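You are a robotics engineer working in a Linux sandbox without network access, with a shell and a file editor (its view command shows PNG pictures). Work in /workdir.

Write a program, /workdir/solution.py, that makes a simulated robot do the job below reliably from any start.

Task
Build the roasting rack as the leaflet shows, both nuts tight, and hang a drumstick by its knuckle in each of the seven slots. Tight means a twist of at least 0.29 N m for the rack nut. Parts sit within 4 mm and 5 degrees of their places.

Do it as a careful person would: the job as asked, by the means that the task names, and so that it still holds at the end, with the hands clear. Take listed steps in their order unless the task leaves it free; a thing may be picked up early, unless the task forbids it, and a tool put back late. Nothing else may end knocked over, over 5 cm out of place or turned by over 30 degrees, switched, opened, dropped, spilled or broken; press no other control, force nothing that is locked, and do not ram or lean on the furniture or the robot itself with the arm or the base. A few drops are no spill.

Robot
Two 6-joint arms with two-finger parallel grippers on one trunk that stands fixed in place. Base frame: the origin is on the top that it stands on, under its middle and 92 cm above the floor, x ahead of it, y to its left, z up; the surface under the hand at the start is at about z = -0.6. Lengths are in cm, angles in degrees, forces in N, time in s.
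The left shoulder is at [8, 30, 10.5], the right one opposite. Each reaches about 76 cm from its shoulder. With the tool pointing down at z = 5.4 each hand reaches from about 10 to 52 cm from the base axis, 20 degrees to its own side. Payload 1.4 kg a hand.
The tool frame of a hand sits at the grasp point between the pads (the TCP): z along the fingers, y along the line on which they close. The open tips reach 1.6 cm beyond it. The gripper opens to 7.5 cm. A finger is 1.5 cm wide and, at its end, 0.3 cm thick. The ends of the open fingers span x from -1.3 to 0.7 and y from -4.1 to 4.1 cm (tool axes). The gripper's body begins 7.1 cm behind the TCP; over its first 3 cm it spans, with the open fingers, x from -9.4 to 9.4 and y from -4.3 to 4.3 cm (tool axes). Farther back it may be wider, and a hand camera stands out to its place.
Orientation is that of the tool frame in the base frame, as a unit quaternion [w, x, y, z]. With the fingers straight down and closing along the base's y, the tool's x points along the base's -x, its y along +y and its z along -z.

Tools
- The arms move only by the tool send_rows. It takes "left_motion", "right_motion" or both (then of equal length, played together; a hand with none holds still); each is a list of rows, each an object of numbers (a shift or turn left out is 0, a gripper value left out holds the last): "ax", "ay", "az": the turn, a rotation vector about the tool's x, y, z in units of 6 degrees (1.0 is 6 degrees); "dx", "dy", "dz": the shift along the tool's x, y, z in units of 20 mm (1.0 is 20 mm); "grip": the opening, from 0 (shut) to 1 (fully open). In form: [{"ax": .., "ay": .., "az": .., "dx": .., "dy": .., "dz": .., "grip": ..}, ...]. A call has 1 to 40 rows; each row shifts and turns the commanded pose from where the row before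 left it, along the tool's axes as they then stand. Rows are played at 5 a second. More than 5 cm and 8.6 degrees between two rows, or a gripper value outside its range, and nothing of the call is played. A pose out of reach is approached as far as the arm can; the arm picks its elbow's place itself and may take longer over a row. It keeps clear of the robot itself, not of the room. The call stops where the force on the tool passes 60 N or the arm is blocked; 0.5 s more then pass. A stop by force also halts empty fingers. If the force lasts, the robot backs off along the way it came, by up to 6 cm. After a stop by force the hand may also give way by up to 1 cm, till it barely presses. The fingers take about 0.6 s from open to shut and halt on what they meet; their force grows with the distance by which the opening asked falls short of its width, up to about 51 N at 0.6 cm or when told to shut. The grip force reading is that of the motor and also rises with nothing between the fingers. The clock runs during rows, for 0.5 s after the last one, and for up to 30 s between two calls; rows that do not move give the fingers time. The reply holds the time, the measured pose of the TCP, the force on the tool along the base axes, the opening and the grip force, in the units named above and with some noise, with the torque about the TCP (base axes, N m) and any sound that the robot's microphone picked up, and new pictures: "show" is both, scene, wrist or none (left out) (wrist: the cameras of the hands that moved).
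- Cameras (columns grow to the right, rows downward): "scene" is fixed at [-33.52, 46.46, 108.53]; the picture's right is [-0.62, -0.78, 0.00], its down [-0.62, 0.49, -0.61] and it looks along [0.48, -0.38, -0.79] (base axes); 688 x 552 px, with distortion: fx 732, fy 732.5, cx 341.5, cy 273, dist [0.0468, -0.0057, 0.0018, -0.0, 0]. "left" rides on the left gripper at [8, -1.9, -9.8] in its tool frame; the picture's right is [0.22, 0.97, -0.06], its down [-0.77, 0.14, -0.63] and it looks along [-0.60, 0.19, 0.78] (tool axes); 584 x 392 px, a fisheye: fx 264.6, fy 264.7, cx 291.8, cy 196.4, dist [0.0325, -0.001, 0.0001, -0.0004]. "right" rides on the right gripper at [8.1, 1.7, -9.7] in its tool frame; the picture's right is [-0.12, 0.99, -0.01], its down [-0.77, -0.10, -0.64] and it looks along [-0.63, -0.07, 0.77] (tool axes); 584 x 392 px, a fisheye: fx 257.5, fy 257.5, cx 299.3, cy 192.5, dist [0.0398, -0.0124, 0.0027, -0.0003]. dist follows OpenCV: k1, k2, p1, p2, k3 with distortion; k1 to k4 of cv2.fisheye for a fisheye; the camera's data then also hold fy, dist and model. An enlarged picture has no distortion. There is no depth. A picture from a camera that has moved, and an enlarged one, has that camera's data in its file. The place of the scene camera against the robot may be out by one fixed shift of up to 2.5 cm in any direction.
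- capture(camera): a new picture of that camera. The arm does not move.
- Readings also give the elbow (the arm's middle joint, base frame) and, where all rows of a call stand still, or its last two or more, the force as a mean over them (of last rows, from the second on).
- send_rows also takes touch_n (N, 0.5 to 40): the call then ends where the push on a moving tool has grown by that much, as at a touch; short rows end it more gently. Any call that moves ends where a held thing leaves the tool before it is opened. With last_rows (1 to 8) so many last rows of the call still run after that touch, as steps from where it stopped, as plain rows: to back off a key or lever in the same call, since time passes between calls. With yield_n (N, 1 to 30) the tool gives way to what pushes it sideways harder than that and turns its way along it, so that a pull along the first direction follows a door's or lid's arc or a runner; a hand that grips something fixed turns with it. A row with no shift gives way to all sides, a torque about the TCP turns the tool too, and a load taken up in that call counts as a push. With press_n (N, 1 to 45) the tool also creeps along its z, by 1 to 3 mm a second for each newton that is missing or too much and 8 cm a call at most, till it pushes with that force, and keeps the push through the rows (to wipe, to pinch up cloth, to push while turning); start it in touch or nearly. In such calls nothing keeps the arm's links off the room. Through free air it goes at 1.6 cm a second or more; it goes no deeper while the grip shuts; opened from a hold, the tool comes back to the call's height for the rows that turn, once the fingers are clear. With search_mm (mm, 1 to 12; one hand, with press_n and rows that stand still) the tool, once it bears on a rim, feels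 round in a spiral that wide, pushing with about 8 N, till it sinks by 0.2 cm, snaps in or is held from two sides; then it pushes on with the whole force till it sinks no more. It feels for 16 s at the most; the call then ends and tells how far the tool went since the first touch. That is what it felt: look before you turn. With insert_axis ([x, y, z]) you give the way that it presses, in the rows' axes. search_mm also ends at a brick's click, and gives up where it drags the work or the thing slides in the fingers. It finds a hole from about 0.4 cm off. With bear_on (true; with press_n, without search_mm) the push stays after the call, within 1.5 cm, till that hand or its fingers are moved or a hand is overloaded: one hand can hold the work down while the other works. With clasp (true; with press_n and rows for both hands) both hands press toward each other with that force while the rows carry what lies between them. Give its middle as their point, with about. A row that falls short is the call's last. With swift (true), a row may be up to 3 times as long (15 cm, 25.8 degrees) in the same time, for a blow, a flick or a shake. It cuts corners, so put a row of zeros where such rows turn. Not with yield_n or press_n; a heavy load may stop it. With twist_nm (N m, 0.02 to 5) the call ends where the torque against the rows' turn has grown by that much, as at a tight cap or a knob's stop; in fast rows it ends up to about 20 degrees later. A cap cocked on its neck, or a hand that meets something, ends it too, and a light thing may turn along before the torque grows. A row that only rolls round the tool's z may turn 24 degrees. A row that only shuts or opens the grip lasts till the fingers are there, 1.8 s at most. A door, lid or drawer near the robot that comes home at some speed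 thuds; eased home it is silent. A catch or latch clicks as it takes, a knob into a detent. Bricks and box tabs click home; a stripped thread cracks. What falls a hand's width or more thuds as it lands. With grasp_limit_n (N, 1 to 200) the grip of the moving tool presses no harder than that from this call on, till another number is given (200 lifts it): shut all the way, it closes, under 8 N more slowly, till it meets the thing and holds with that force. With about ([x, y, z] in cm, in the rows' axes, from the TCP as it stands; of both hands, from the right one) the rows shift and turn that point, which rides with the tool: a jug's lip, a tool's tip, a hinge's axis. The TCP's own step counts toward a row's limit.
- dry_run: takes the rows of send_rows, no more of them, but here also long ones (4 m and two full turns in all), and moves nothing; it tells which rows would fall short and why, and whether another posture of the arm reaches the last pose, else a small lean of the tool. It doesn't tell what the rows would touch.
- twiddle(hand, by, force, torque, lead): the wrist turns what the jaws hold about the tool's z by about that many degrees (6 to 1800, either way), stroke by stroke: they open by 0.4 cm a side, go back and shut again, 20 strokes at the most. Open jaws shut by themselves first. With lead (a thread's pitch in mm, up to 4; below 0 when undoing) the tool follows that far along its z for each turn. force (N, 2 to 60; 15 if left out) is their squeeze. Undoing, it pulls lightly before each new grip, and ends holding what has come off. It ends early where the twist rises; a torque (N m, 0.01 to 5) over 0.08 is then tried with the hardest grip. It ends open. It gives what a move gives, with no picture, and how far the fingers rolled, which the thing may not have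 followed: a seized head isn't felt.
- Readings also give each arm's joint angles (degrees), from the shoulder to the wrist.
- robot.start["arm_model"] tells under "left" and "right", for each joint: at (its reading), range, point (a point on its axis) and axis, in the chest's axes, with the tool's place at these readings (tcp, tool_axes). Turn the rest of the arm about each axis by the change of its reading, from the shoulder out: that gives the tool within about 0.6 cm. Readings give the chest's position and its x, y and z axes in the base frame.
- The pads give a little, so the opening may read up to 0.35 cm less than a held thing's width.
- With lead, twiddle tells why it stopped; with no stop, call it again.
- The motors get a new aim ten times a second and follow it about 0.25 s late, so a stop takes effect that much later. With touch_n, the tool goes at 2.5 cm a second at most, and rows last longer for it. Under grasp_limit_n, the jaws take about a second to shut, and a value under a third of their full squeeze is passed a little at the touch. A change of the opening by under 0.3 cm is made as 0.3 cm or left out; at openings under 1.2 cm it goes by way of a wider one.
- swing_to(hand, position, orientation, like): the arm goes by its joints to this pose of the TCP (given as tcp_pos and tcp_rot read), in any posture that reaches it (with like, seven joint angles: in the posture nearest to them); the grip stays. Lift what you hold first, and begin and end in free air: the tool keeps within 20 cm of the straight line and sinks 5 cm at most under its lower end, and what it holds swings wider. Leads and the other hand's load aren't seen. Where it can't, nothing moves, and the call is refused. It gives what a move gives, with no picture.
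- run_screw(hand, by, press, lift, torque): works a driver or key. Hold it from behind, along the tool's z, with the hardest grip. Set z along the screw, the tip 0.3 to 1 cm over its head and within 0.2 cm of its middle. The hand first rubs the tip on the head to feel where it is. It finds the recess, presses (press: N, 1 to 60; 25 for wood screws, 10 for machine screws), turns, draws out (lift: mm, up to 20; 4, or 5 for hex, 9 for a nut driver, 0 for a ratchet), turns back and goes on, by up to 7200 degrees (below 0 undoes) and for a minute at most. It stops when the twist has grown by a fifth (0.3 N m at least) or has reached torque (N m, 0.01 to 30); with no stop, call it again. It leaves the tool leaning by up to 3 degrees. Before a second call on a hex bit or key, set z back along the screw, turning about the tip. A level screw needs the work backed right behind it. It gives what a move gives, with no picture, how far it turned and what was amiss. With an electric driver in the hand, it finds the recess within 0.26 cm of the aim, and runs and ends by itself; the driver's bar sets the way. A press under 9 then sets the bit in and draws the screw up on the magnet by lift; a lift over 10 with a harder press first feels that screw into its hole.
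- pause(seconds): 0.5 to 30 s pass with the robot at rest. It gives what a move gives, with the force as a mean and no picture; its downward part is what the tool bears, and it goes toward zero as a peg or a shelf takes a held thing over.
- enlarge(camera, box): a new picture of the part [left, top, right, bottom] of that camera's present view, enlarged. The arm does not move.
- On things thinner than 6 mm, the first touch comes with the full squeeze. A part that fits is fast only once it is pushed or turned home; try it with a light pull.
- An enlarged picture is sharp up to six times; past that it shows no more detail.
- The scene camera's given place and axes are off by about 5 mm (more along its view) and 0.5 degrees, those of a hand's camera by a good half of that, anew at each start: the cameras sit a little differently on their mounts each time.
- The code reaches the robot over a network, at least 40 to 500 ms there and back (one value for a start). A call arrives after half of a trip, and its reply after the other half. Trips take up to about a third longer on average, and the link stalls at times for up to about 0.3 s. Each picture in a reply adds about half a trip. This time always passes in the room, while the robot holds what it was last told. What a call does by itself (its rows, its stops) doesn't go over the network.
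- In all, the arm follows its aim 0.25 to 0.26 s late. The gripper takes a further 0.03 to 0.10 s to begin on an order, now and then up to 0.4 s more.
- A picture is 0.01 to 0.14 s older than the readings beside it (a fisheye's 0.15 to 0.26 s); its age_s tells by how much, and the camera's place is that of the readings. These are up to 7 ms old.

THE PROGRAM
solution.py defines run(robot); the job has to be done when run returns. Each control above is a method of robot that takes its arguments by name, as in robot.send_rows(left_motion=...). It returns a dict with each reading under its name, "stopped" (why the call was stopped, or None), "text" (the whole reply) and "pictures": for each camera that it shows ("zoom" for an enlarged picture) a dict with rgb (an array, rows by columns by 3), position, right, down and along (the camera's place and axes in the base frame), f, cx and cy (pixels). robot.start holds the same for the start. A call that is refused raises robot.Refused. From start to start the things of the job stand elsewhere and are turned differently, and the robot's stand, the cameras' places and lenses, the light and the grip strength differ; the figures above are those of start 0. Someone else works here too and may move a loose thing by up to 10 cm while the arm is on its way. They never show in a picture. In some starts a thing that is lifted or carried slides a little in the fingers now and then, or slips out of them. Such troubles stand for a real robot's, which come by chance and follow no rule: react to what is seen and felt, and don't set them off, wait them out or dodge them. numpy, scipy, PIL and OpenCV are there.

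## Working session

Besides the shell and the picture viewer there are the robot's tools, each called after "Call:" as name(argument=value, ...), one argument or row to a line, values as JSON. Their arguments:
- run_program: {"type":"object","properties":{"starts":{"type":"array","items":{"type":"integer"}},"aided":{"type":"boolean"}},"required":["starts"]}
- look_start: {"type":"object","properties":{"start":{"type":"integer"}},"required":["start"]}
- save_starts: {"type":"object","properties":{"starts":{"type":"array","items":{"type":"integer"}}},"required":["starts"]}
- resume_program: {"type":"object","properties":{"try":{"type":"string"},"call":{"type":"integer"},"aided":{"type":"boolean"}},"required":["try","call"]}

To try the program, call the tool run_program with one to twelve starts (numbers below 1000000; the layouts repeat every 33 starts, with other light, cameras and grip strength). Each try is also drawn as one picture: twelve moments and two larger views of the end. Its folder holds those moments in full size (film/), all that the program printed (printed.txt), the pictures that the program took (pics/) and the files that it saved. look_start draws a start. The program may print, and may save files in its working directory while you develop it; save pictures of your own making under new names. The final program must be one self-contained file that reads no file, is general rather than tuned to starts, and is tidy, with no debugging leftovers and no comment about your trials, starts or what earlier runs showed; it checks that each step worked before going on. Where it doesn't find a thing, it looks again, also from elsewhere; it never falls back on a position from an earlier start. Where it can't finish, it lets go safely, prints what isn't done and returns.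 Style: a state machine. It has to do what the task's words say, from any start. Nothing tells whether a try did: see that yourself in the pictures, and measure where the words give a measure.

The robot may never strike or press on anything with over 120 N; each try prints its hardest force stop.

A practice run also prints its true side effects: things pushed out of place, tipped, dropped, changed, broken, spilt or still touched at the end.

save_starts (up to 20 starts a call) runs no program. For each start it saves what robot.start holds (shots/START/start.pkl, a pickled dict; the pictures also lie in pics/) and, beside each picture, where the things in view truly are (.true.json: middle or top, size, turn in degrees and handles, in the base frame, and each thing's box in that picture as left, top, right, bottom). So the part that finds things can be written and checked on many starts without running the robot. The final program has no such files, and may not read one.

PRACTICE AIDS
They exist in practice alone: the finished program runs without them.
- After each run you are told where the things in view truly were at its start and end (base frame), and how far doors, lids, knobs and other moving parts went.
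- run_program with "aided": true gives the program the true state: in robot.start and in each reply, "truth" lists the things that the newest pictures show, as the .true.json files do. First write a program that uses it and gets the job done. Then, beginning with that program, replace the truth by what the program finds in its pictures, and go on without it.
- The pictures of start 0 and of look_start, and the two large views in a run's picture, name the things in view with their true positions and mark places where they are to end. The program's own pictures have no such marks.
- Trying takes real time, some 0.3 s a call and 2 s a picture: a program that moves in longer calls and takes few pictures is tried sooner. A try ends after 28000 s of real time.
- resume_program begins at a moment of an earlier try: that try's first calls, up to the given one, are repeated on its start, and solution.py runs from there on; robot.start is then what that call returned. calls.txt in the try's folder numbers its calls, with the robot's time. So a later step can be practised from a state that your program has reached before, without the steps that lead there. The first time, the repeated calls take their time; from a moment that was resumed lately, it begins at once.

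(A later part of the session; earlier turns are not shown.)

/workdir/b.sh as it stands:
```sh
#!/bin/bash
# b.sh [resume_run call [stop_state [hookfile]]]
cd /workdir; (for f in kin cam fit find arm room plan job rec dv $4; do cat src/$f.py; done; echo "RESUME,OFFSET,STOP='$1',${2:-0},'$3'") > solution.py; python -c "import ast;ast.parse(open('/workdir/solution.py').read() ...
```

View /tmp/m.png

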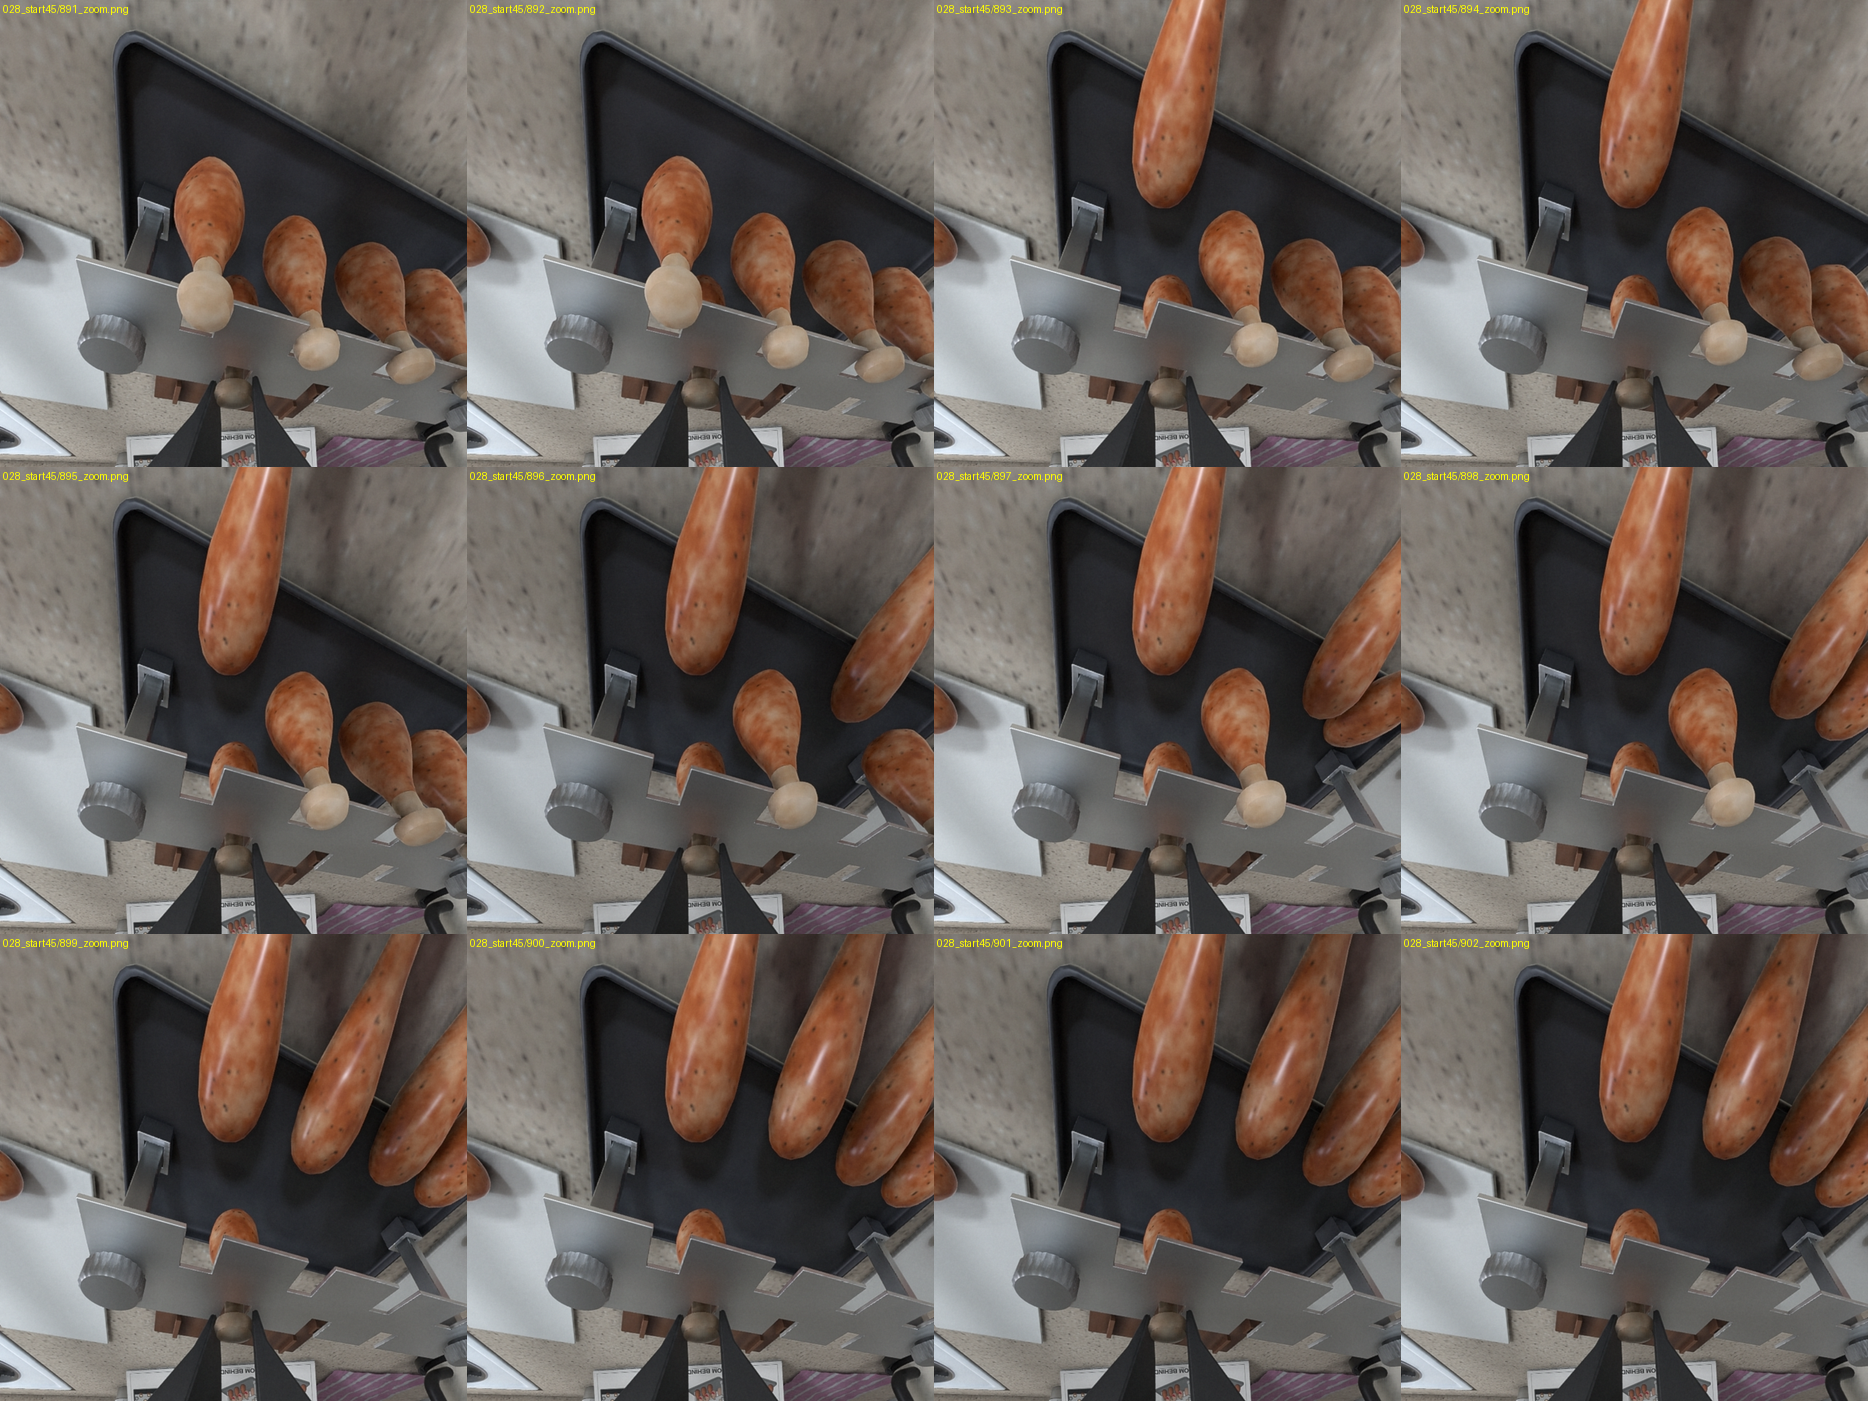

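```bash
cd /workdir; sed -i 's/^MODE=0/MODE=1/; s/snap(.still.); right.slide(shifted(right.tool(),.6\*Z)); snap(.lifted.,8)/right.slide(shifted(right.tool(),.5*Z)); snap("lifted",7); right.grip(3.6*J.scale,5); snap("open",5)/' src/h3.py; grep -n lifted src/h3.py; ./b.sh 026_start45 801 "" h3
```

```text
13:        right.slide(shifted(right.tool(),.5*Z)); snap("lifted",7); right.grip(3.6*J.scale,5); snap("open",5)
```

Call:
resume_program(
  try="026_start45",
  call=829,
)

```text
start 45: the program ran to its end; ended at 1500 s after 14 calls; force stops 0; side effects: drumstick is still touched; picture: runs/029_start45/film.png
truly, at the start (base frame, cm): drip tray middle [19.1, 0.7, 1.2], turned -104.0 degrees; rack post middle [38.1, 9.8, 7.7], turned 75.0 degrees; rack post middle [32.6, -11.3, 7.7], turned 75.0 degrees; slotted rail middle [42.4, -3.0, 1.9], turned 75.0 degrees; chicken drumstick middle [21.9, 24.4, 2.2], turned -16.0 degrees; chicken drumstick middle [29.8, 24.5, 2.2], turned 5.0 degrees; chicken drumstick middle [35.7, 22.3, 2.2], turned -5.0 degrees; chicken drumstick middle [18.1, -26.1, 2.1], turned -3.0 degrees; chicken drumstick middle [25.5, -26.5, 2.1], turned -3.0 degrees; chicken drumstick middle [32.9, -26.9, 2.1], turned -3.0 degrees; chicken drumstick middle [40.2, -27.3, 2.1], turned -3.0 degrees; rack nut middle [38.1, 2.8, 1.4], turned -15.0 degrees; rack nut middle [33.7, -6.0, 1.4], turned -171.0 degrees; long chicken board middle [30.7, -28.1, 0.2], turned -108.0 degrees; short chicken board middle [27.9, 24.1, 0.2], turned -95.0 degrees; kettle switch middle [38.1, 41.9, 3.6], turned to 0.0 degrees (shut 0.0, open 14.0)
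truly, at the end (base frame, cm): drip tray middle [19.1, 0.7, 1.2], turned -104.0 degrees; rack post middle [21.9, 11.9, 7.3], turned -17.0 degrees; rack post middle [16.3, -10.4, 7.3], turned 163.0 degrees; slotted rail middle [19.1, 0.8, 13.2], turned -104.0 degrees; chicken drumstick middle [21.9, 24.4, 2.2], turned -16.0 degrees; chicken drumstick middle [18.7, 9.4, 8.9], turned 91.0 degrees; chicken drumstick middle [17.2, 4.1, 8.9], turned 61.0 degrees; chicken drumstick middle [18.1, -26.1, 2.1], turned -3.0 degrees; chicken drumstick middle [16.2, -1.3, 8.9], turned -138.0 degrees; chicken drumstick middle [8.7, -4.6, 2.6], turned -87.0 degrees; chicken drumstick middle [19.3, -5.5, 9.0], turned 99.0 degrees; rack nut middle [16.2, -10.4, 14.1], turned -114.0 degrees; rack nut middle [21.8, 11.9, 14.1], turned 99.0 degrees; rack parts board middle [39.4, -1.8, 1.2], turned -105.0 degrees; kettle lid middle [48.3, 46.1, 21.3], turned to -0.0 degrees (shut 0.0, open 82.0); short chicken board middle [27.9, 24.1, 0.2], turned -95.0 degrees
truly, parts that move: kettle switch turns from 0 (shut) to 14 (open) degrees: 0 at the start, 0 to 0 on the way, 0 at the end; kettle lid turns from 0 (shut) to 82 (open) degrees: -0 at the start, -0 to -0 on the way, -0 at the end
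```

```bash
cd /workdir && cat runs/029_start45/out.txt; cat src/plan.py
```

```text
[0] STATE rise
[14] lifted       ?  -2.62  -2.20      ?   2.94 z 0.12 rail [-0.03 -0.17  0.  ] [0.31 0.02 0.02] tip 0.13
[14] lifted       ?  -2.63  -2.20      ?   2.59 z 0.32 rail [-0.03 -0.16  0.  ] [0.3  0.02 0.02] tip 0.14
[14] lifted       ?  -2.64  -2.21      ?   2.58 z 0.32 rail [-0.03 -0.16  0.  ] [0.31 0.02 0.01] tip 0.14
[14] lifted       ?  -2.62  -2.20      ?   2.59 z 0.31 rail [-0.03 -0.16  0.  ] [0.32 0.04 0.03] tip 0.14
[14] lifted       ?  -2.63  -2.20      ?   2.57 z 0.33 rail [-0.03 -0.16  0.  ] [0.31 0.04 0.04] tip 0.14
[14] lifted       ?  -2.64  -2.21      ?   2.60 z 0.31 rail [-0.02 -0.17  0.01] [0.32 0.02 0.03] tip 0.14
[14] lifted       ?  -2.62  -2.20      ?   2.61 z 0.30 rail [-0.03 -0.16  0.  ] [0.32 0.01 0.02] tip 0.14
[14] open       ?  -2.63  -2.21      ?   2.23 z -0.17 rail [-0.03 -0.15  0.  ] [0.29 0.03 0.06] tip 0.12
[14] open   -2.55  -2.63  -2.20      ?   2.53 z -0.40 rail [-0.03 -0.15  0.  ] [0.28 0.02 0.05] tip 0.12
[14] open       ?  -2.63  -2.21      ?   2.06 z -0.07 rail [-0.03 -0.15  0.  ] [0.27 0.02 0.04] tip 0.12
[14] open       ?  -2.62  -2.20      ?   2.53 z -0.40 rail [-0.03 -0.15  0.  ] [0.27 0.02 0.05] tip 0.12
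[14] open       ?  -2.63  -2.21      ?   2.07 z -0.07 rail [-0.03 -0.15  0.  ] [0.27 0.02 0.05] tip 0.12


# ------------------------------------------------------------------- grasps
TIP, PAD_MIDDLE, PAD_HALF = 1.6, -0.15, 0.85
WIDTHS = {"post": POST_WIDTH, "rail": SLOT_PITCH - 2 * SLOT_HALF, "nut": 2 * NUT_RADIUS, "knuckle": 2 * KNUCKLE_RADIUS, "drumstick": 3.9}
SPANS, BRACING_SPAN = {"post": 4.0, "rail": 5.25, "nut": 4.6, "knuckle": 4.2, "drumstick": 5.5}, 1.1
HANGING_PLACE, HANGING_WAY, HANGING_LAG = 1.85, ((3.3, 1.4), (2.1, 1.2), (0, 0.5), (0, 4)), 12

HOPELESS = -5
Plan = collections.namedtuple("Plan", "merit arm part grasp goal")
Turning = collections.namedtuple("Turning", "merit grasp high low brace")


def best(choices):
    return max(choices, key=lambda choice: choice.merit)


def share_out(table, urgency=1):
    """One plan from each row and column of a table, such that their merits add up best."""
    merits = np.multiply([[plan.merit for plan in row] for row in table], urgency)
    return [table[i][j] for i, j in zip(*optimize.linear_sum_assignment(merits, maximize=True))]


def leaning(yaw, lean, spot, depth):
    """Tool poses that lean from straight down, the camera's side sinking, with the spot so deep between the tips."""
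    R = turn(Z, yaw) @ turn(Y, -np.asarray(lean, float)) @ DOWN
    return pose(R, spot - R[..., 0] * PAD_MIDDLE - R[..., 2] * (TIP - np.asarray(depth)[..., None]))


def lean_of(up):
    """The lean at which this direction of the tool points upward."""
    return math.degrees(math.atan2(-up[0], -up[2]))


def plumb(yaw, up):
    """A tool pose with this yaw in which this direction of the tool points upward."""
    tool = leaning(yaw, lean_of(up), np.zeros(3), 0.0)
    return pose(turn(unit(np.cross(tool[:3, 1], Z)), math.degrees(math.asin(up[1])))) @ tool


def tip_depth(height, lean):
    """How deep a spot at this height over a floor can lie between tips that lean so far."""
    return (height - PAD_HALF * abs(np.sin(np.radians(lean)))) / np.cos(np.radians(lean))


def nut_grasps(yaw, lean, scale):
    return leaning(yaw, lean, Z * 1.15 * scale, tip_depth(1.15 * scale - 0.2, lean))


def lowest_tip(tools, span):
    x, y = combinations((PAD_MIDDLE - PAD_HALF, PAD_MIDDLE + PAD_HALF), (-span / 2, span / 2))
    return (tools[..., 2, :2] @ (x, y)).min(-1) + tools[..., 2, 2:] @ (TIP, 1)


def underside(part, T):
    return (T[..., 2, :3] @ part.balls[:, :3].T - part.balls[:, 3]).min(-1) + T[..., 2, 3]


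def footing(part, T):
    """The point of the floor under the middle of a part that rests at T."""
    return np.r_[apply(T, part.balls[:, :3].mean(0))[:2], underside(part, T)]


def spun(part, R, places, step=30):
    """Poses in which a part, tilted like R and turned any way round, rests with its middle on one of these places."""
    poses = pose(turn(Z, range(0, 360, step)) @ R) @ pose(p=-part.balls[:, :3].mean(0))
    return np.concatenate([shifted(poses, place - np.outer(underside(part, poses), Z)) for place in places])


def stopovers(room, part, tray):
    """Free poses in which a part can be set down to be taken anew; a nut that has tipped gets nearer to upright."""
    if part.kind == "rail":
        yaw, x, along = combinations([*range(45, 136, 15), *range(-135, -44, 15)], (-3, 0, 3), (-3, 0, 3))
        across_tray = pose(turn(Z, yaw), np.outer(x, X)) @ pose(p=np.outer(along, X))
        return room.vacant(part, tray.at(0, 0, TRAY_RIM + RAIL_THICKNESS) @ across_tray, [tray])
    places = [footing(part, T) for T in [part.T] + [p.home for p in room.fitted(part.kind)]]
    if part.kind == "drumstick":
        return room.vacant(part, spun(part, part.T[:3, :3], [*places, *ring(5, 4, places[0])], 45))
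    R = turn(Y, 90 * (part.T[2, 2] < -0.5)) if part.kind == "nut" else part.T[:3, :3]
    return room.vacant(part, spun(part, R, [*places, tray.at(0, 0, TRAY_FLOOR)[:3, 3]]))


def across(drumstick, along, side, lean, roll):
    """Tool poses that close across a lying drumstick, so far along it."""
    T, depth = drumstick.T, tip_depth(1.05 * drumstick.scale - abs(roll) / 50, lean)
    spots = apply(T, np.outer(along, drumstick.scale * Z))
    return pose(turn(T[:3, 2], roll), spots) @ leaning(heading(np.outer(side, T[:3, 2])), lean, np.zeros(3), depth)


def grasps(part):
    """Tool poses, in the frame of a resting part, by which it can be carried, and what speaks against each."""
    T, s, floor = part.T, part.scale, underside(part, part.T)
    if part.kind == "post":
        yaw, lean, height = combinations(range(0, 360, 90), (-110, -90, *range(-50, 61, 10), 90, 110), (4, 7.5, 10.5, 12.3))
        picks = T @ leaning(yaw, lean, np.outer(height, Z * s), 1.4)
        against = abs(lean - 10) / 300 + np.clip((abs(lean) - 40) / 25, 0, 0.7) + 99 * ((abs(lean) <= 60) & (height < 10))
    elif part.kind == "drumstick":
        side, lean, roll = combinations((1, -1), range(-50, 51, 10), range(-24, 25, 8))
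        picks, against = across(part, -7.0, side, lean, roll), abs(lean) / 200 + abs(roll) / 100
    elif part.kind == "nut":
        yaw, lean = combinations(range(0, 360, 30), range(-180, 180, 10))
        picks = T @ leaning(yaw, lean, Z * 1.15 * s, 0.9)
        against = abs(picks[:, 2, 1]) + abs(picks[:, 2, 0]) / 4
    else:
        yaw, lean, tab = combinations((90, -90), range(0, 51, 10), (-1, 0, 1))
        spots = np.c_[tab * SLOT_PITCH / 2, np.where(tab, 2.35, -2.35), np.full(len(tab), -RAIL_THICKNESS / 2)]
        picks, raised = T @ leaning(yaw, lean, spots * s, tip_depth(1.1 * s, lean)), T[2, 3] > 1.5
        floor, against = floor * (not raised), 0.1 * abs(tab) + (abs(lean - 25) / 200 if raised else lean / 5)
    return inv(T) @ shifted(picks, np.outer(np.maximum(floor + 0.08 - lowest_tip(picks, WIDTHS[part.kind]), 0), Z)), against


def before(part, picks, share=1.0):
    """Where the hand stands just before it closes in, or this share of the way there."""
    return shifted(picks, share * (-6 * picks[..., :3, 2] if part.kind == "post" else 4.5 * Z))


def raising(drumstick):
    """The shifts of the knuckle with which a lying drumstick is raised about its thick end, and then lifted."""
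    T, radius = drumstick.T, (8.4 + KNUCKLE_MIDDLE) * drumstick.scale
    arc = np.linspace(min(math.asin(max(T[2, 2], 0)), 1.0), 1.05, 11)
    rises = radius * (np.outer(np.cos(arc), unit(T[:3, 2] * (1, 1, 0))) + np.outer(np.sin(arc), Z))
    return np.vstack([rises, rises[-1] + np.outer(np.arange(1, 6), Z * drumstick.scale)]) - rises[0]


def merit_of(comfort):
    """A grasp with little room counts as much worse, and one with none as hopeless."""
    return comfort - 3 * np.maximum(0.25 - comfort, 0) - 9 * (comfort <= 0)


def pick_comfort(room, arm, part, picks, by, then=()):
    stages = [before(part, picks, share) for share in (0, 1, 0.33, 0.67)] + [shifted(picks, shift) for shift in then]
    return room.comfort(arm, stages, SPANS[by] * part.scale, [part], give=np.repeat((0, 35), (4, len(then))))


def plan_carry(room, arm, part, goals, rise, worth=0.0):
    """The grasp and the goal that suit best for setting a part down from so far above."""
    if arm.load:
        holds, against, comfort = inv(arm.hold)[None], np.zeros(1), np.ones(1)
    else:
        holds, against = grasps(part)
        holds, against = holds[against < 9], against[against < 9]
        comfort = pick_comfort(room, arm, part, part.T @ holds, part.kind)
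    comfort = np.repeat(comfort[:, None], len(goals), 1)
    live = np.nonzero(comfort > 0)
    ends = goals[live[1]] @ holds[live[0]]
    comfort[live] = np.minimum(comfort[live], room.comfort(arm, [ends, shifted(ends, rise * Z)], WIDTHS[part.kind] + 1, [part]))
    merit = merit_of(comfort) + worth - (against + room.whim(part, len(holds)))[:, None]
    k, goal = np.unravel_index(merit.argmax(), merit.shape)
    return Plan(merit.max(), arm, part, holds[k], goals[goal])


def stroke(room, arm, seat, grasp, skip):
    """The widest range of turns about a nut's axis, highest first, that the arm can make with this grasp."""
    yaws, run, longest = np.arange(0, -720, -10), [], []
    poses = seat @ pose(turn(Z, yaws[:36])) @ grasp
    comfort = room.comfort(arm, [shifted(poses, Z * rise) for rise in (0.3, 1.0)], SPANS["nut"], skip)
    for yaw, free in zip(yaws, np.tile(comfort > 0.15, 2)):
        run = run + [yaw] if free else []
        longest = max(longest, run, key=len)
    return (longest[0], longest[-1]) if longest else (0, 0)


def bracing(room, helper, rail, x, beside):
    """A pose, in the rail's frame, in which a hand bears on the rail away from the nut at x and from the arm beside it."""
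    along, yaw, lean = combinations(-np.sign(x) * SLOT_PITCH * np.array([0.25, 0.75, 1.25]), range(0, 360, 30), range(-20, 61, 10))
    braces = leaning(yaw, lean, np.outer(along, X * rail.scale), tip_depth(0, lean))
    comfort = room.comfort(helper, [shifted(rail.T @ braces, Z * rise) for rise in (0.5, 3)], BRACING_SPAN, [], beside)
    merit = merit_of(np.minimum(comfort, 0.6)) + abs(along) / 40 - abs(lean - 10) / 200
    return braces[merit.argmax()] if merit.max() > -0.2 else None


def turning(room, arm, rail, x, lean):
    """How an arm can turn a nut at this end of the rail with this lean, if possible while the other hand braces the rack."""
    seat, grasp, ways = rail.at(x, 0, 0), nut_grasps(0, lean, rail.scale), []
    top, bottom = stroke(room, arm, seat, grasp, [nut for nut in room.all("nut") if nut.seat == x])
    for high, low in {(top, bottom), (top, max(top - 110, bottom)), (min(bottom + 110, top), bottom)}:
        poses = seat @ pose(turn(Z, np.linspace(high, low, 6)), 0.5 * Z) @ grasp
        brace = bracing(room, room.other(arm), rail, x, arm.angles(poses)) if high - low > 40 else None
        merit = merit_of(min((high - low - 40) / 100, 0.5)) + min(high - low, 170) / 250 - abs(lean - 15) / 100
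        ways.append(Turning(merit + 0.5 * (brace is not None), grasp, high, low, brace))
    return best(ways)


def plan_nut(room, arm, nut, ways):
    """How an arm would take a nut; the goal is the way in which it would turn it."""
    def plan(way):
        if arm.load or nut.seat:
            return Plan(way.merit + room.whim(nut), arm, nut, None, way)
        turns = pose(turn(Z, np.arange(0, 360, 15))) @ way.grasp
        comfort = pick_comfort(room, arm, nut, nut.T @ turns, "nut") if nut.T[2, 2] > 0.5 else np.full(len(turns), 10 * nut.T[2, 2] - 10)
        comfort += 0.1 * np.maximum(np.minimum(np.roll(comfort, 2), np.roll(comfort, -2)), 0)
        return Plan(way.merit + merit_of(min(comfort.max(), 0.6)) + room.whim(nut), arm, nut, turns[comfort.argmax()], way)

    return best(map(plan, ways))


def knuckle_spot(rail, slot, out, up):
    """Where a knuckle's middle is, so far out of its slot and above the rail."""
    return rail.at(slot[0], slot[1] * (HANGING_PLACE + out), KNUCKLE_MIDDLE + up)[:3, 3]


def hanging_ways(room, arm, rail, slot, skip=()):
    """Yaws and leans with which the hand can bring a knuckle into a slot, and the merit of each."""
    yaw, lean = combinations(np.arange(0, 360, 15), range(-20, 46, 5))
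    poses = [leaning(yaw + heading(rail.T[:3, 1]), lean, knuckle_spot(rail, slot, *step), 0.8) for step in HANGING_WAY]
    merit = merit_of(np.minimum(room.comfort(arm, poses, 3.4, skip), 0.6)) - 0.2 * abs(np.sin(np.radians(yaw)))
    return yaw + heading(rail.T[:3, 1]), lean, merit - abs(lean - 12) / 200


def knuckle_picks(room, arm, part):
    """Tool poses that take a lying drumstick, the leans at which it will then hang straight, and the merit of each."""
    side, lean, roll = combinations((1, -1), range(-30, 41, 10), (0, -8, 8))
    picks = across(part, KNUCKLE_MIDDLE, side, lean, roll)
    comfort = pick_comfort(room, arm, part, picks, "knuckle", raising(part)[6::3])
    merit = merit_of(np.minimum(comfort, 0.6)) - abs(lean) / 200 - abs(roll) / 25
    return picks, lean + side * HANGING_LAG, merit + room.whim(part, len(merit))


def plan_drumstick(room, part, slots, ways):
    """For each slot, the best plan to hang this drumstick there; the hanging ways are given by arm and slot."""
    def plan(arm, slot):
        (poses, straight, here), (_, leans, there) = picks[arm], ways[arm, slot]
        merit = here + (there - abs(straight[:, None] - leans) / 80).max(1)
        return Plan(merit.max(), arm, part, inv(part.T) @ poses[merit.argmax()], slot)

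    picks = {arm: knuckle_picks(room, arm, part) for arm in room.arms}
    return [best(plan(arm, slot) for arm in room.arms) for slot in slots]
```

```bash
cd /workdir; cat src/room.py; sed -n 1,129p src/kin.py | grep -n -A3 -E "LOW|^def (slack|chain|foot|effort)"
```

```text
# ----------------------------------------------------------------- the room
BOARD, UNKNOWN_HEIGHT, ELBOW_ROOM, CUPBOARD_FRONT, CUPBOARD_HEIGHT = 0.8, 23, 13, 34, 49
SPACE = np.array([(-30, -95, 0), (80, 75, 60)])
TIP_ALLOWANCE = np.repeat([1.3, 0.9, 0.5], [4, 4, 6])
# Rounded boxes that cover each part: centre, half sizes, rounding.
SOLIDS = {
    "tray": [solid for side in (-1, 1) for solid in (
        ((0, side * (TRAY_HALF[1] - 0.3), TRAY_RIM / 2), (TRAY_HALF[0] - 0.3, 0, TRAY_RIM / 2 - 0.3), 0.3),
        ((side * (TRAY_HALF[0] - 0.3), 0, TRAY_RIM / 2), (0, TRAY_HALF[1] - 0.3, TRAY_RIM / 2 - 0.3), 0.3),
        ((side * SOCKET_X, 0, SOCKET_TOP / 2), (0.75, 0.75, SOCKET_TOP / 2 - 0.3), 0.3))],
    "post": [((0, 0, 7.4), (0, 0, 6.9), 0.7)],
    "rail": [((0, 0, -RAIL_THICKNESS / 2), (*RAIL_HALF - 0.15, 0), 0.15)],
    "nut": [((0, 0, 0.85), (0.4, 0.4, 0), 0.85)],
    "drumstick": [((0, 0, 0.4), (0, 0, 0), 1.1), ((0, 0, -2.5), (0, 0, 1.5), 0.7), ((0, 0, -7.2), (0, 0, 1.3), 1.95)],
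}
TWIST_NEEDED, TWIST_AIM = 0.29, 0.4


class Part:
    """A piece of the kit or a drumstick. Its home is where it was last taken from, its seat its place in the rack, if any."""

    def __init__(self, kind, T, scale):
        self.kind, self.T, self.scale, self.home = kind, T, scale, None
        self.seat, self.failures, self.shifts, self.turns, self.twists = None, 0, 0, 0, []
        self.balls = scale * np.array([
            (*p, r) for c, half, r in SOLIDS[kind]
            for p in c + np.transpose(combinations(*[np.linspace(-h, h, 1 + math.ceil(h)) for h in half]))])

    def tight(self):
        """Whether a nut has taken enough twist; the more strokes have slipped on it, the less reserve is asked."""
        return max(self.twists, default=0) > np.interp(len(self.twists), (1, 7), (TWIST_AIM, TWIST_NEEDED))

    def at(self, *point):
        """The frame at a point of the part, given in nominal sizes."""
        return self.T @ pose(p=np.array(point) * self.scale)

    def points(self):
        return apply(self.T, self.balls[:, :3])

    def shape(self):
        """The name of the outline that shows where the part rests."""
        if self.kind == "post" and self.T[2, 2] > 0.5:
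            return "standing post"
        return "knuckle" if self.kind == "drumstick" and self.seat else self.kind

    def corners(self):
        return corners_of(self.shape(), self.T, self.scale)

    def solids(self):
        return [(self.at(*c), np.array(half) * self.scale, r * self.scale) for c, half, r in SOLIDS[self.kind]]


def distance(solid, points):
    T, half, rounding = solid
    d = abs((points - T[:3, 3]) @ T[:3, :3]) - half
    return norm(np.maximum(d, 0)) + np.minimum(d.max(-1), 0) - rounding


class Room:
    """What the arms have to keep clear of, and ways between it."""

    def __init__(self, arms):
        self.arms, self.parts, self.missing, self.random = arms, [], [], np.random.default_rng(0)
        self.tall, self.worked, self.field = 0, np.array([foot(hand) - X * x for hand in SIDE for x in (0, 30)]), None

    def all(self, kind):
        return [p for p in self.parts if p.kind == kind]

    def loose(self, kind):
        return [p for p in self.all(kind) if p.seat is None]

    def fitted(self, kind):
        return [p for p in self.all(kind) if p.seat is not None]

    def other(self, arm):
        return self.arms[arm is self.arms[0]]

    def whim(self, part, shape=None):
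        """Chance terms for the merits of plans, so that a part with which things went wrong is tried in other ways."""
        return self.random.normal(0, 0.12 * min(part.failures, 4), shape)

    def chart(self, views):
        heights = ndimage.maximum_filter(relief(views, grid(*SPACE, 0.4, 0)), 9)
        self.tall = sample(np.float32(heights + 2 * (heights > 0)), (grid(*SPACE, 1.0, 0) - SPACE[0])[..., :2] / 0.4)

    def fence(self):
        """Map the distance to tall things, to the robot's mast and feet, and to the unknown beyond the parts' area."""
        self.worked = np.vstack([self.worked] + [p.points() for p in self.parts])
        floor, sides = grid(*SPACE, 1.0, 0), spatial.ConvexHull(self.worked[:, :2]).equations
        beyond, x, y = (floor[..., :2] @ sides[:, :2].T + sides[:, 2]).max(-1), floor[..., 0], floor[..., 1]
        mast, feet = np.hypot(x + 3, y), np.hypot(x - foot("left")[0], abs(y) - foot("left")[1])
        heights = np.max([self.tall * (beyond > 1), UNKNOWN_HEIGHT * (beyond > ELBOW_ROOM), 99 * (mast < 6.3), 8 * (mast < 8),
                          15 * (feet < 6), 99 * (y > self.worked[:, 1].max() + ELBOW_ROOM - 2)], 0)
        z = np.arange(SPACE[1, 2])
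        free = (z >= heights[..., None]) & ((z < CUPBOARD_HEIGHT) | (x < CUPBOARD_FRONT)[..., None])
        self.field = np.float32(ndimage.distance_transform_edt(free).swapaxes(0, 1))

    def to_surroundings(self, centres, radii):
        return ndimage.map_coordinates(self.field, np.moveaxis(centres - SPACE[0], -1, 0), order=1, mode="nearest") - radii

    def to_parts(self, centres, radii, skip):
        """The gap, up to 5 cm, between each of these balls and the parts."""
        gaps = np.full(centres.shape[:-1], 5.0)
        for solid in [s for p in self.parts if p not in skip for s in p.solids()]:
            reach = abs(solid[0][:3, :3]) @ solid[1] + solid[2] + 5 + radii[:, None]
            near = np.nonzero((abs(centres - solid[0][:3, 3]) < reach).all(-1))
            gaps[near] = np.minimum(gaps[near], distance(solid, centres[near]) - radii[near[-1]])
        return gaps

    def overlap(self, part, T, skip):
        return -self.to_parts(apply(T, part.balls[:, :3]), part.balls[:, 3], [part, *skip]).min()

    def vacant(self, part, poses, skip=()):
        """Those of these poses in which there is room for a part."""
        centres, radii = np.array([apply(T, part.balls[:, :3]) for T in poses]), part.balls[:, 3]
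        return poses[np.minimum(self.to_parts(centres, radii, [part, *skip]), self.to_surroundings(centres, radii)).min(1) > 0.7]

    def gaps(self, arm, q, span=None, skip=(), beside=None):
        """Gaps by row of joint angles, kind of obstacle and ball of the arm.

        The other arm is at rest, or at all the angles given beside. A missing post or rack may stand anywhere."""
        other, frames, (centres, radii) = self.other(arm), chain(arm.hand, q), arm.balls(q, span)
        others, sizes = other.balls(other.rest[None] if beside is None else beside, FULL_OPENING)
        apart = spatial.distance.cdist(centres.reshape(-1, 3), others.reshape(-1, 3)) - np.tile(sizes, len(others))
        from_upper = (centres - frames[1][:, None, :3, 3]) @ frames[1][:, :3, :3]
        from_upper[..., 2] -= np.clip(from_upper[..., 2], 0, UPPER)
        wrist_out = ((frames[5] - frames[0])[:, :3, 3] * frames[0][:, :3, 0]).sum(1)
        floor = POST_LENGTH + 2 if any(p.kind in ("post", "tray") for p in self.missing) else BOARD
        return np.stack([self.to_parts(centres, radii, [arm.load, *skip]), self.to_surroundings(centres, radii),
                         centres[..., 2] - floor - radii, apart.min(1).reshape(len(q), -1) - radii - 1,
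                         np.where(np.arange(len(radii)) < N_HAND_BALLS, norm(from_upper) - radii - 6, wrist_out[:, None] - 2)], 1)

    def clearance(self, arm, q):
        return self.gaps(arm, q).min((1, 2))

    def comfort(self, arm, stages, span, skip, beside=None, give=0):
        """From 0 (barely) to 1 (easily), or below 0: how well the arm can take each choice of pose in all its stages.

        In a stage with give, the joints may fall short by so many degrees."""
        angles = [arm.angles(poses) for poses in stages]
        comfort = np.minimum((slack(np.array(angles)).T + give).min(1) / 12, 1)
        for q in angles:
            live = comfort > 0
            if live.any():
                gaps = self.gaps(arm, q[live], span, skip, beside).min(1)
                gaps[:, :len(TIP_ALLOWANCE)] += TIP_ALLOWANCE
                comfort[live] = np.minimum(comfort[live], gaps.min(1) / 1.5)
        return comfort

    def roomy(self, arm, poses):
        """Joint angles for those of these poses that lie in free air, and their indices."""
        q = arm.angles(poses)
        k = np.nonzero(slack(q) > 2)[0]
        k = k[self.clearance(arm, q[k]) > 2.5] if len(k) else k
        return q[k], k

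    def route(self, arm, goal):
        """Joint angles that lead to the goal through free air; near its ends the way may be as tight as they are."""
        ends, beside = np.array([arm.aim, goal]), self.other(arm).aim[None]
        room, trees = self.gaps(arm, ends, beside=beside).min(2), ([ends[:1]], [ends[1:]])

        def allowed(q, margin):
            needed = (room - 0.3 + 0.05 * margin * effort(q[:, None], ends)[..., None]).min(1)
            return (self.gaps(arm, q, beside=beside).min(2) > np.minimum(needed, margin)).all(1)

        def free(a, b, margin):
            q = np.linspace(a, b, 3 + int(effort(a, b)))
            return allowed(q[::5], margin).all() and allowed(q, margin).all()

        def shortened(way, margin):
            k = next(k for k in range(len(way) - 1, 0, -1) if k == 1 or free(way[0], way[k], margin))
            return [way[k]] + (shortened(way[k:], margin) if k < len(way) - 1 else [])

        if free(*ends, 2):
            return [goal]
        for spread, margin in ((6, 2), (12, 2), (25, 2), (45, 2), (6, 1), (12, 1), (25, 1), (45, 1)):
            aside = self.random.normal(0, spread, (400, 6)) * (1, 1, 1, 0.5, 0.5, 1)
            aside[:, 3] -= aside[:, 1] + aside[:, 2]
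            vias = ends[0] + np.clip(self.random.uniform(-0.3, 1.3, (400, 1)), 0, 1) * (goal - ends[0]) + aside
            vias = np.clip(vias, LOW + 2, HIGH - 2)
            vias = vias[allowed(vias, margin + 0.5)][:80]
            for via in vias[np.argsort(effort(vias[:, None], ends).sum(1))]:
                ways = []
                for tree in trees:
                    way = min(tree, key=lambda w: effort(w[-1], via))
                    if free(way[-1], via, margin):
                        ways.append(np.vstack([way, via]))
                        tree.append(ways[-1])
                if len(ways) == 2:
                    return shortened(np.vstack([ways[0], ways[1][-2::-1]]), margin)
        raise Trouble("there is no free way")

    def viewpoints(self, arm, target, side, reach):
        """Joint angles from which the camera sees the target from about that side and distance, with their faults."""
        n = 1200
        sides = unit(unit(side) + self.random.normal(0, 0.25, (n, 3)))
        eyes = target + sides * reach * self.random.uniform(0.85, 1.4, (n, 1))
        rays = unit(np.c_[self.random.uniform(-0.3, 0.3, n), self.random.uniform(-0.75, -0.45, n), np.ones(n)])
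        aimed = turn(unit(np.cross(sides, rays)), np.degrees(np.arccos(-(rays * sides).sum(1))))
        cameras = pose(turn(sides, self.random.uniform(0, 360, n)) @ aimed, eyes)
        q, k = self.roomy(arm, cameras @ inv(arm.calibration.camera(arm.hand)))
        faults = norm(eyes[k] - target - unit(side) * reach) + 0.03 * norm(q - arm.aim) + 10 * bool(arm.load)
        return [(fault, arm, angles) for fault, angles in zip(faults, q)]
77:LOW = np.array([-145.0, -50.0, 28.0, -88.0, -88.0, -118.0])
78-HIGH = np.array([145.0, 115.0, 160.0, 88.0, 88.0, 118.0])
79-
80-
81:def foot(hand):
82-    return np.array([6.0, 30.0 * SIDE[hand], 10.5])
83-
84-
85:def chain(hand, q):
86-    """Frames at the six joints and the tool, for angles (azimuth, shoulder, elbow, pitch, sway, roll)."""
87-    angles = np.radians(np.asarray(q) - (0, 0, 90, 90, 0, 0))
88-    offsets = (foot(hand), (2, 0, 0), (0, 0, UPPER), (24.5, 0, 6), (0, 0, -WRIST_DROP), (0, 0, 0))
--
117:def slack(q):
118-    """Degrees left to the nearest joint limit; below zero where the angles are out of reach."""
119:    return np.nan_to_num(np.minimum(q - LOW, HIGH - q).min(-1), nan=-90.0)
120-
121-
122:def effort(a, b):
123-    """Roughly how far the arm has to move between joint angles."""
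124-    return norm((a - b) * (0.8, 0.8, 0.7, 0.5, 0.4, 0.25))
125-
```

```bash
cd /workdir && cat src/find.py; sed -n 1,95p src/fit.py
```

```text
# ---------------------------------------------------------------- searching
CELL, COUNTER = 0.2, ((2, -75), (62, 55))
# The ways in which a part may rest, and how far it may be from them.
RESTS = {
    "rail": [(pose(p=Z * z), (0.2, 0.2, 0.4, 1, 1, 1)) for z in (2.2, 0.8)],
    "post": [(pose(p=Z * 0.5), (0.2, 0.2, 0.3, 0.1, 0.1, 23)), (pose(turn(Y, 90), (-7, 0, 1.1)), (0.4, 0.4, 0.5, 3, 3, 2))],
    "nut": [(pose(p=Z * 0.5), (0.2, 0.2, 0.3, 0, 0, 0)), (pose(turn(Y, 90), (-0.9, 0, 1.7)), (0.2, 0.2, 0.3, 0, 0, 8))],
    "drumstick": [(pose(turn(Y, 95), (4.5, 0, 1.9)), (0.3, 0.3, 0.4, 3, 3, 3))],
}


def trust(view, points):
    """How much a view counts at these points: the more, the nearer and the steeper it sees them."""
    shown = cv2.erode(view.shows(points).astype(np.uint8), np.ones((5, 5)))
    return np.float32(shown * view.eye[2] ** 4 / norm(points - view.eye) ** 6)


def peaks(score, count, apart):
    """Rows and columns of the highest summits that lie so many cm apart."""
    r, c = np.nonzero((score == ndimage.maximum_filter(score, int(2 * apart / CELL))) & (score > 0.1))
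    return np.c_[r, c][np.argsort(-score[r, c])[:count]]


def level_matches(views, outline, rest, scale, count):
    """Poses in which an outline, as seen from above, lies best on the edges that the views agree on."""
    ends, cues = facing_edges(outline, scale, apply(inv(rest), 300 * Z))
    ends, cues = apply(rest, ends[::1 + len(ends) // 70]), cues[::1 + len(ends) // 70]
    points, slopes, weights = grid(*COUNTER, CELL, np.median(ends[..., 2])), 0, 1e-6
    for view in views:
        image, weight = blur(sample(view.colours(), view.project(points)), 0.8), trust(view, points)[..., None]
        slopes += weight * np.dstack([cv2.Sobel(image, cv2.CV_32F, *d, scale=0.3) for d in ((1, 0), (0, 1))])
        weights += weight
    slopes, strengths, pad, (rows, cols) = slopes / weights, {}, int(16 / CELL), points.shape[:2]
    best, best_yaw = np.zeros((2, rows, cols), np.float32)
    for yaw in np.arange(0, 360, 20 / norm(ends[..., :2]).max()):
        turned, score = ends @ turn(Z, yaw).T, np.zeros_like(best)
        ways = np.round(heading(turned[:, 0] - turned[:, 1]) / 15) % 24
        for (c, r, _), way, cue in zip(np.round(turned.mean(1) / CELL).astype(int) + pad, ways, cues):
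            if (way, *cue) not in strengths:
                strengths[(way, *cue)] = np.pad(edge_strength(slopes, turn(Z, 15 * way)[:2, 0], cue), pad).astype(np.float32)
            score += strengths[(way, *cue)][r:r + rows, c:c + cols]
        best_yaw[score > best] = yaw
        best = np.maximum(best, score)
    return [pose(turn(Z, best_yaw[r, c]), points[r, c] * (1, 1, 0)) @ rest for r, c in peaks(best / len(ends), count, 2.2)]


def upright_matches(views, rest, count):
    """Poses at which the views agree on the two sides of a thin upright bar."""
    floor, scores = grid(*COUNTER, CELL, 0), []
    for z in (4, 7, 10, 12.5):
        points, score, weights = floor + Z * z, 0, 0.3
        for view in views:
            shown = view.shows(points)
            p = points[shown]
            sight = unit(p - view.eye)
            along = unit(view.project(p + Z) - view.project(p))
            sides = [edge_strength(view.slopes(view.project(p + d * unit(np.cross(sight, Z))), 2), along, np.zeros(3)) for d in (-0.7, 0.7)]
            weight, both = np.zeros((2, *shown.shape))
            weight[shown], both[shown] = np.minimum(3 * norm(sight[:, :2]), 1) * (25 / norm(p - view.eye)) ** 2, np.minimum(*sides)
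            score, weights = score + weight * both, weights + weight
        scores.append(score / weights)
    return [shifted(rest, floor[r, c]) for r, c in peaks(np.prod(scores, 0) ** (1 / len(scores)), count, 2.2)]


def best_views(views, points, count=5):
    """The views that show these points whole and largest."""
    return sorted(views, key=lambda v: -v.shows(points).mean() ** 2 * v.f / norm(points.mean(0) - v.eye))[:count]


def confirm(views, shape, guess, scale, spread, scale_spread=0.0):
    points = corners_of(shape, guess, scale)
    return Fit(OUTLINES[shape], best_views(views, points), guess, scale, pose(p=points.mean(0)), spread, scale_spread)


def find_tray(views):
    """Fits of the tray to pairs of sockets; their distance gives the scale of all parts."""
    sockets = [T[:3, 3] for T in level_matches(views, SOCKET, pose(), 1.0, 6)]
    return [confirm(views, "tray", pose(turn(Z, heading(a - b)), (a + b) / 2), norm(a - b) / (2 * SOCKET_X), (0.1, 0.1, 0, 0, 0, 0.5), 0.01)
            for a in sockets for b in sockets if a[1] < b[1] and abs(norm(a - b) / (2 * SOCKET_X) - 1) < 0.14]


def find(views, kind, scale, count, fallen=False):
    """Fits of a kind of part at the places where it seems to be; one that may have fallen can rest in more ways."""
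    fits = []
    for rest, spread in RESTS[kind] if fallen else RESTS[kind][:1]:
        if kind == "post" and rest[2, 2] > 0.5:
            shape, guesses = "standing post", upright_matches(views, rest, count)
        else:
            shape, guesses = kind, level_matches(views, OUTLINES[kind], rest, scale, count)
        fits += [confirm(views, shape, guess, scale, spread) for guess in guesses]
    return fits


def swung(view, pivot, scale):
    """The pose, about its knuckle between the pads, in which a drumstick's meat covers most of what is redder than bone."""
    swing, tilt = combinations(range(-80, 121, 4), range(-24, 25, 3))
    poses = pivot @ pose(turn(Y, swing) @ turn(X, 180 + tilt)) @ pose(p=-KNUCKLE_MIDDLE * scale * Z)
    points, normals = (v @ poses[:, :3, :3].swapaxes(1, 2) for v in ((MEAT[:, :3] + MEAT[:, 3:6]) * scale / 2, MEAT[:, 6:9]))
    points += poses[:, None, :3, 3]
    areas = np.maximum((normals * (view.eye - points)).sum(-1), 0) * norm(MEAT[:, 3:5]) / norm(view.eye - points) ** 3
    areas *= view.without([apply(pivot, np.vstack([ring(1.0, 8, Z * z) for z in (-0.5, 0.5)]))]).shows(points)
    meat, bone = (sample(view.colours() @ np.float32(REDDER), view.project(p)) for p in (points, apply(pivot, ring(0.4, 9, 0))))
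    return poses[(areas * np.clip((meat - np.median(bone) - 0.13) / 0.06, -1, 1)).sum(1).argmax()]


def relief(views, floor):
    """Heights of the tall things on a raster: at each cell the level at which the views' patterns agree best."""
    levels, greys, scores = np.arange(29.0), [blur(v.tones().mean(-1), 1.2) for v in views], []
    for z in levels:
        points, total, squares, count = floor + Z * z, 0, 0, 0
        for view, grey in zip(views, greys):
            seen = np.float32((trust(view, points) > 0) & (norm(points - view.eye) < 3.2 * (view.eye[2] - z)))
            image = sample(grey, view.project(points))
            detail = image - blur(image, 2)
            detail *= seen / np.sqrt(blur(detail ** 2, 2.5) + 0.02 ** 2)
            total, squares, count = total + detail, squares + detail ** 2, count + seen
        scores.append(blur((total ** 2 - squares) / (count * (count - 1) + 4), 2))
    heights = levels[np.argmax(scores, 0)] * (np.max(scores, 0) > 0.35)
    patches = ndimage.label(heights > 6)[0]
    return heights * (patches > 0) * (np.bincount(patches.ravel())[patches] > 25)


# ------------------------------------------------------------------- shapes
# Nominal sizes; all parts share one scale, which is measured. Origins: the middle of the tray's, a post's and a
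# nut's bottom, of the rail's top, and of the underside of a drumstick's knuckle. In the finished rack z is up.
TRAY_HALF, TRAY_FLOOR, TRAY_RIM = np.array([14.6, 7.0]), 0.4, 2.0
SOCKET_X, SOCKET_TOP, SOCKET_FLOOR = 12.1, 3.0, 0.4
POST_WIDTH, POST_SHOULDER, POST_LENGTH = 1.2, 13.5, 15.1
RAIL_HALF, RAIL_THICKNESS, SLOT_PITCH, SLOT_HALF, SLOT_END = np.array([13.5, 3.0]), 0.3, 5.8, 0.8, 0.9
NUT_RADIUS, NUT_HEIGHT = 1.3, 1.7
KNUCKLE_RADIUS, KNUCKLE_MIDDLE = 1.12, 0.62
DRUMSTICK_PROFILE = ((-10.4, 0), (-10.28, 0.55), (-9.8, 1.3), (-8.88, 1.8), (-7.5, 1.96), (-5.9, 1.78), (-4.1, 1.28),
                     (-2.55, 0.78), (-1.4, 0.6), (-0.7, 0.58), (0, 0.68), (0.2, 1.08), (0.6, 1.13), (1.05, 1.03),
                     (1.22, 0.7), (1.27, 0))
SLOTS = [(SLOT_PITCH * (k - 1.5), -1) for k in range(4)] + [(SLOT_PITCH * (k - 1), 1) for k in range(3)]
# How a part's colour differs from what lies beside it, where that is known.
ANY, BRIGHTER, REDDER = (0, 0, 0), (1, 0, 0), (0, 0.4, 0.25)


def edges(a, b, first, second, sharp, cue):
    """Rows of short edge pieces: both ends, the faces' normals right and left, whether it is a crease, its cue."""
    a, b, first, second = np.broadcast_arrays(a, b, first, second)
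    rows = []
    for p, q, m, n in zip(a, b, first, second):
        cuts = np.linspace(p, q, 1 + math.ceil(norm(q - p) / 0.7))
        rows += [np.r_[u, v, m, n, sharp, cue] for u, v in zip(cuts, cuts[1:])]
    return np.reshape(rows, (-1, 16))


def ring(radius, sides, centre):
    return turn(Z, (np.arange(sides) + 0.5) * 360 / sides) @ X * radius + centre


def rim(corners, cue=ANY):
    """Edges round a level face that lies to the left of the corners' way."""
    return edges(corners, np.roll(corners, -1, 0), Z, Z, 1, cue)


def lathe(profile, sides, creases=(), cue=ANY):
    """Edges of a turned body, from heights and radii that run from its bottom to its top."""
    rings = [ring(r, sides, Z * z) for z, r in profile]
    faces = [unit(np.cross(np.roll(a + b, -1, 0) - a - b, b - a)) for a, b in zip(rings, rings[1:])]
    along = [edges(a, b, n, np.roll(n, 1, 0), sides == 4, cue) for a, b, n in zip(rings, rings[1:], faces) if abs(n[0, 2]) < 0.95]
    around = [edges(rings[k], np.roll(rings[k], -1, 0), faces[k - 1], faces[k], k in creases, cue) for k in range(1, len(faces))]
    return np.vstack(along + around)


def rail_corners():
    corners = []
    for side in (-1, 1):
        notches = [(x + dx * SLOT_HALF, y) for x, s in SLOTS if s == side
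                   for dx, y in ((-1, RAIL_HALF[1]), (-1, SLOT_END), (1, SLOT_END), (1, RAIL_HALF[1]))]
        corners += [(-side * x, side * y, 0) for x, y in [RAIL_HALF * (-1, 1), *notches, RAIL_HALF]]
    return np.array(corners)


DIAGONAL = math.sqrt(0.5)
STUD_PROFILE = ((POST_SHOULDER + RAIL_THICKNESS, 0.3), (POST_LENGTH - 0.15, 0.3), (POST_LENGTH, 0.2), (POST_LENGTH, 0))
BAR = lathe([(z, r * POST_WIDTH * DIAGONAL) for z, r in ((0, 0), (0, 1), (POST_SHOULDER, 1), (POST_SHOULDER, 0))], 4, (1, 2))
SOCKET = np.vstack([rim(ring(width * DIAGONAL, 4, Z * SOCKET_TOP)[::way], BRIGHTER) for width, way in ((2.1, 1), (1.3, -1))])
KNOB = lathe(((0, 0), (0, 0.76), (0.5, 1.26), (NUT_HEIGHT - 0.15, 1.26), (NUT_HEIGHT, 1.16), (NUT_HEIGHT, 0)), 20, (2, 4))
MEAT = np.array([row for row in lathe(DRUMSTICK_PROFILE[:9], 12) if row[2] != row[5]])
OUTLINES = {
    "tray": np.vstack([SOCKET + np.r_[[x, 0, 0] * 2, np.zeros(10)] for x in (-SOCKET_X, SOCKET_X)]),
    "post": np.vstack([np.repeat(BAR, np.where(BAR[:, 2] == BAR[:, 5], 4, 1), 0), lathe(STUD_PROFILE, 12, (2,))]),
    "rail": np.vstack([rim(rail_corners())] + [rim(ring(0.43, 10, X * x)[::-1]) for x in (-SOCKET_X, SOCKET_X)]),
    "nut": KNOB[(KNOB[:, 2] > 0) | (KNOB[:, 5] == 0)],
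    "drumstick": np.vstack([lathe(DRUMSTICK_PROFILE[:9], 24, cue=REDDER), lathe(DRUMSTICK_PROFILE[8:], 16)]),
}
OUTLINES["knuckle"] = np.repeat(lathe(DRUMSTICK_PROFILE[10:], 16), 2, 0)
OUTLINES["stud"] = np.repeat(lathe(STUD_PROFILE, 12, (2,)), 2, 0)
OUTLINES["standing post"] = OUTLINES["post"][OUTLINES["post"][:, 2] > SOCKET_TOP]
OUTLINES["frame"] = np.vstack([OUTLINES["tray"]] + [OUTLINES["standing post"] + np.r_[[x, 0, SOCKET_FLOOR] * 2, np.zeros(10)]
                                                    for x in (-SOCKET_X, SOCKET_X)])


def corners_of(shape, T, scale):
    return apply(T, OUTLINES[shape][:, :3] * scale)


def facing_edges(outline, scale, eye):
    """The pieces of an outline that show from a point: their ends, in the part's frame like the point, and their cues."""
    ends = outline[:, :6].reshape(-1, 2, 3) * scale
    sight = eye - ends.mean(1)
    first, second = (sight * outline[:, 6:9]).sum(1) > 0, (sight * outline[:, 9:12]).sum(1) > 0
    keep = (first != second) | (first & (outline[:, 12] > 0))
    keep &= norm(np.cross(unit(sight), unit(ends[:, 1] - ends[:, 0]))) > 0.3
    return np.where(second[:, None, None], ends, ends[:, ::-1])[keep], outline[keep, 13:]


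def visible_edges(outline, T, scale, view):
    ends, cues = facing_edges(outline, scale, apply(inv(T), view.eye))
    shown = view.shows(apply(T, ends)).all(1)
    return ends[shown], cues[shown]
```

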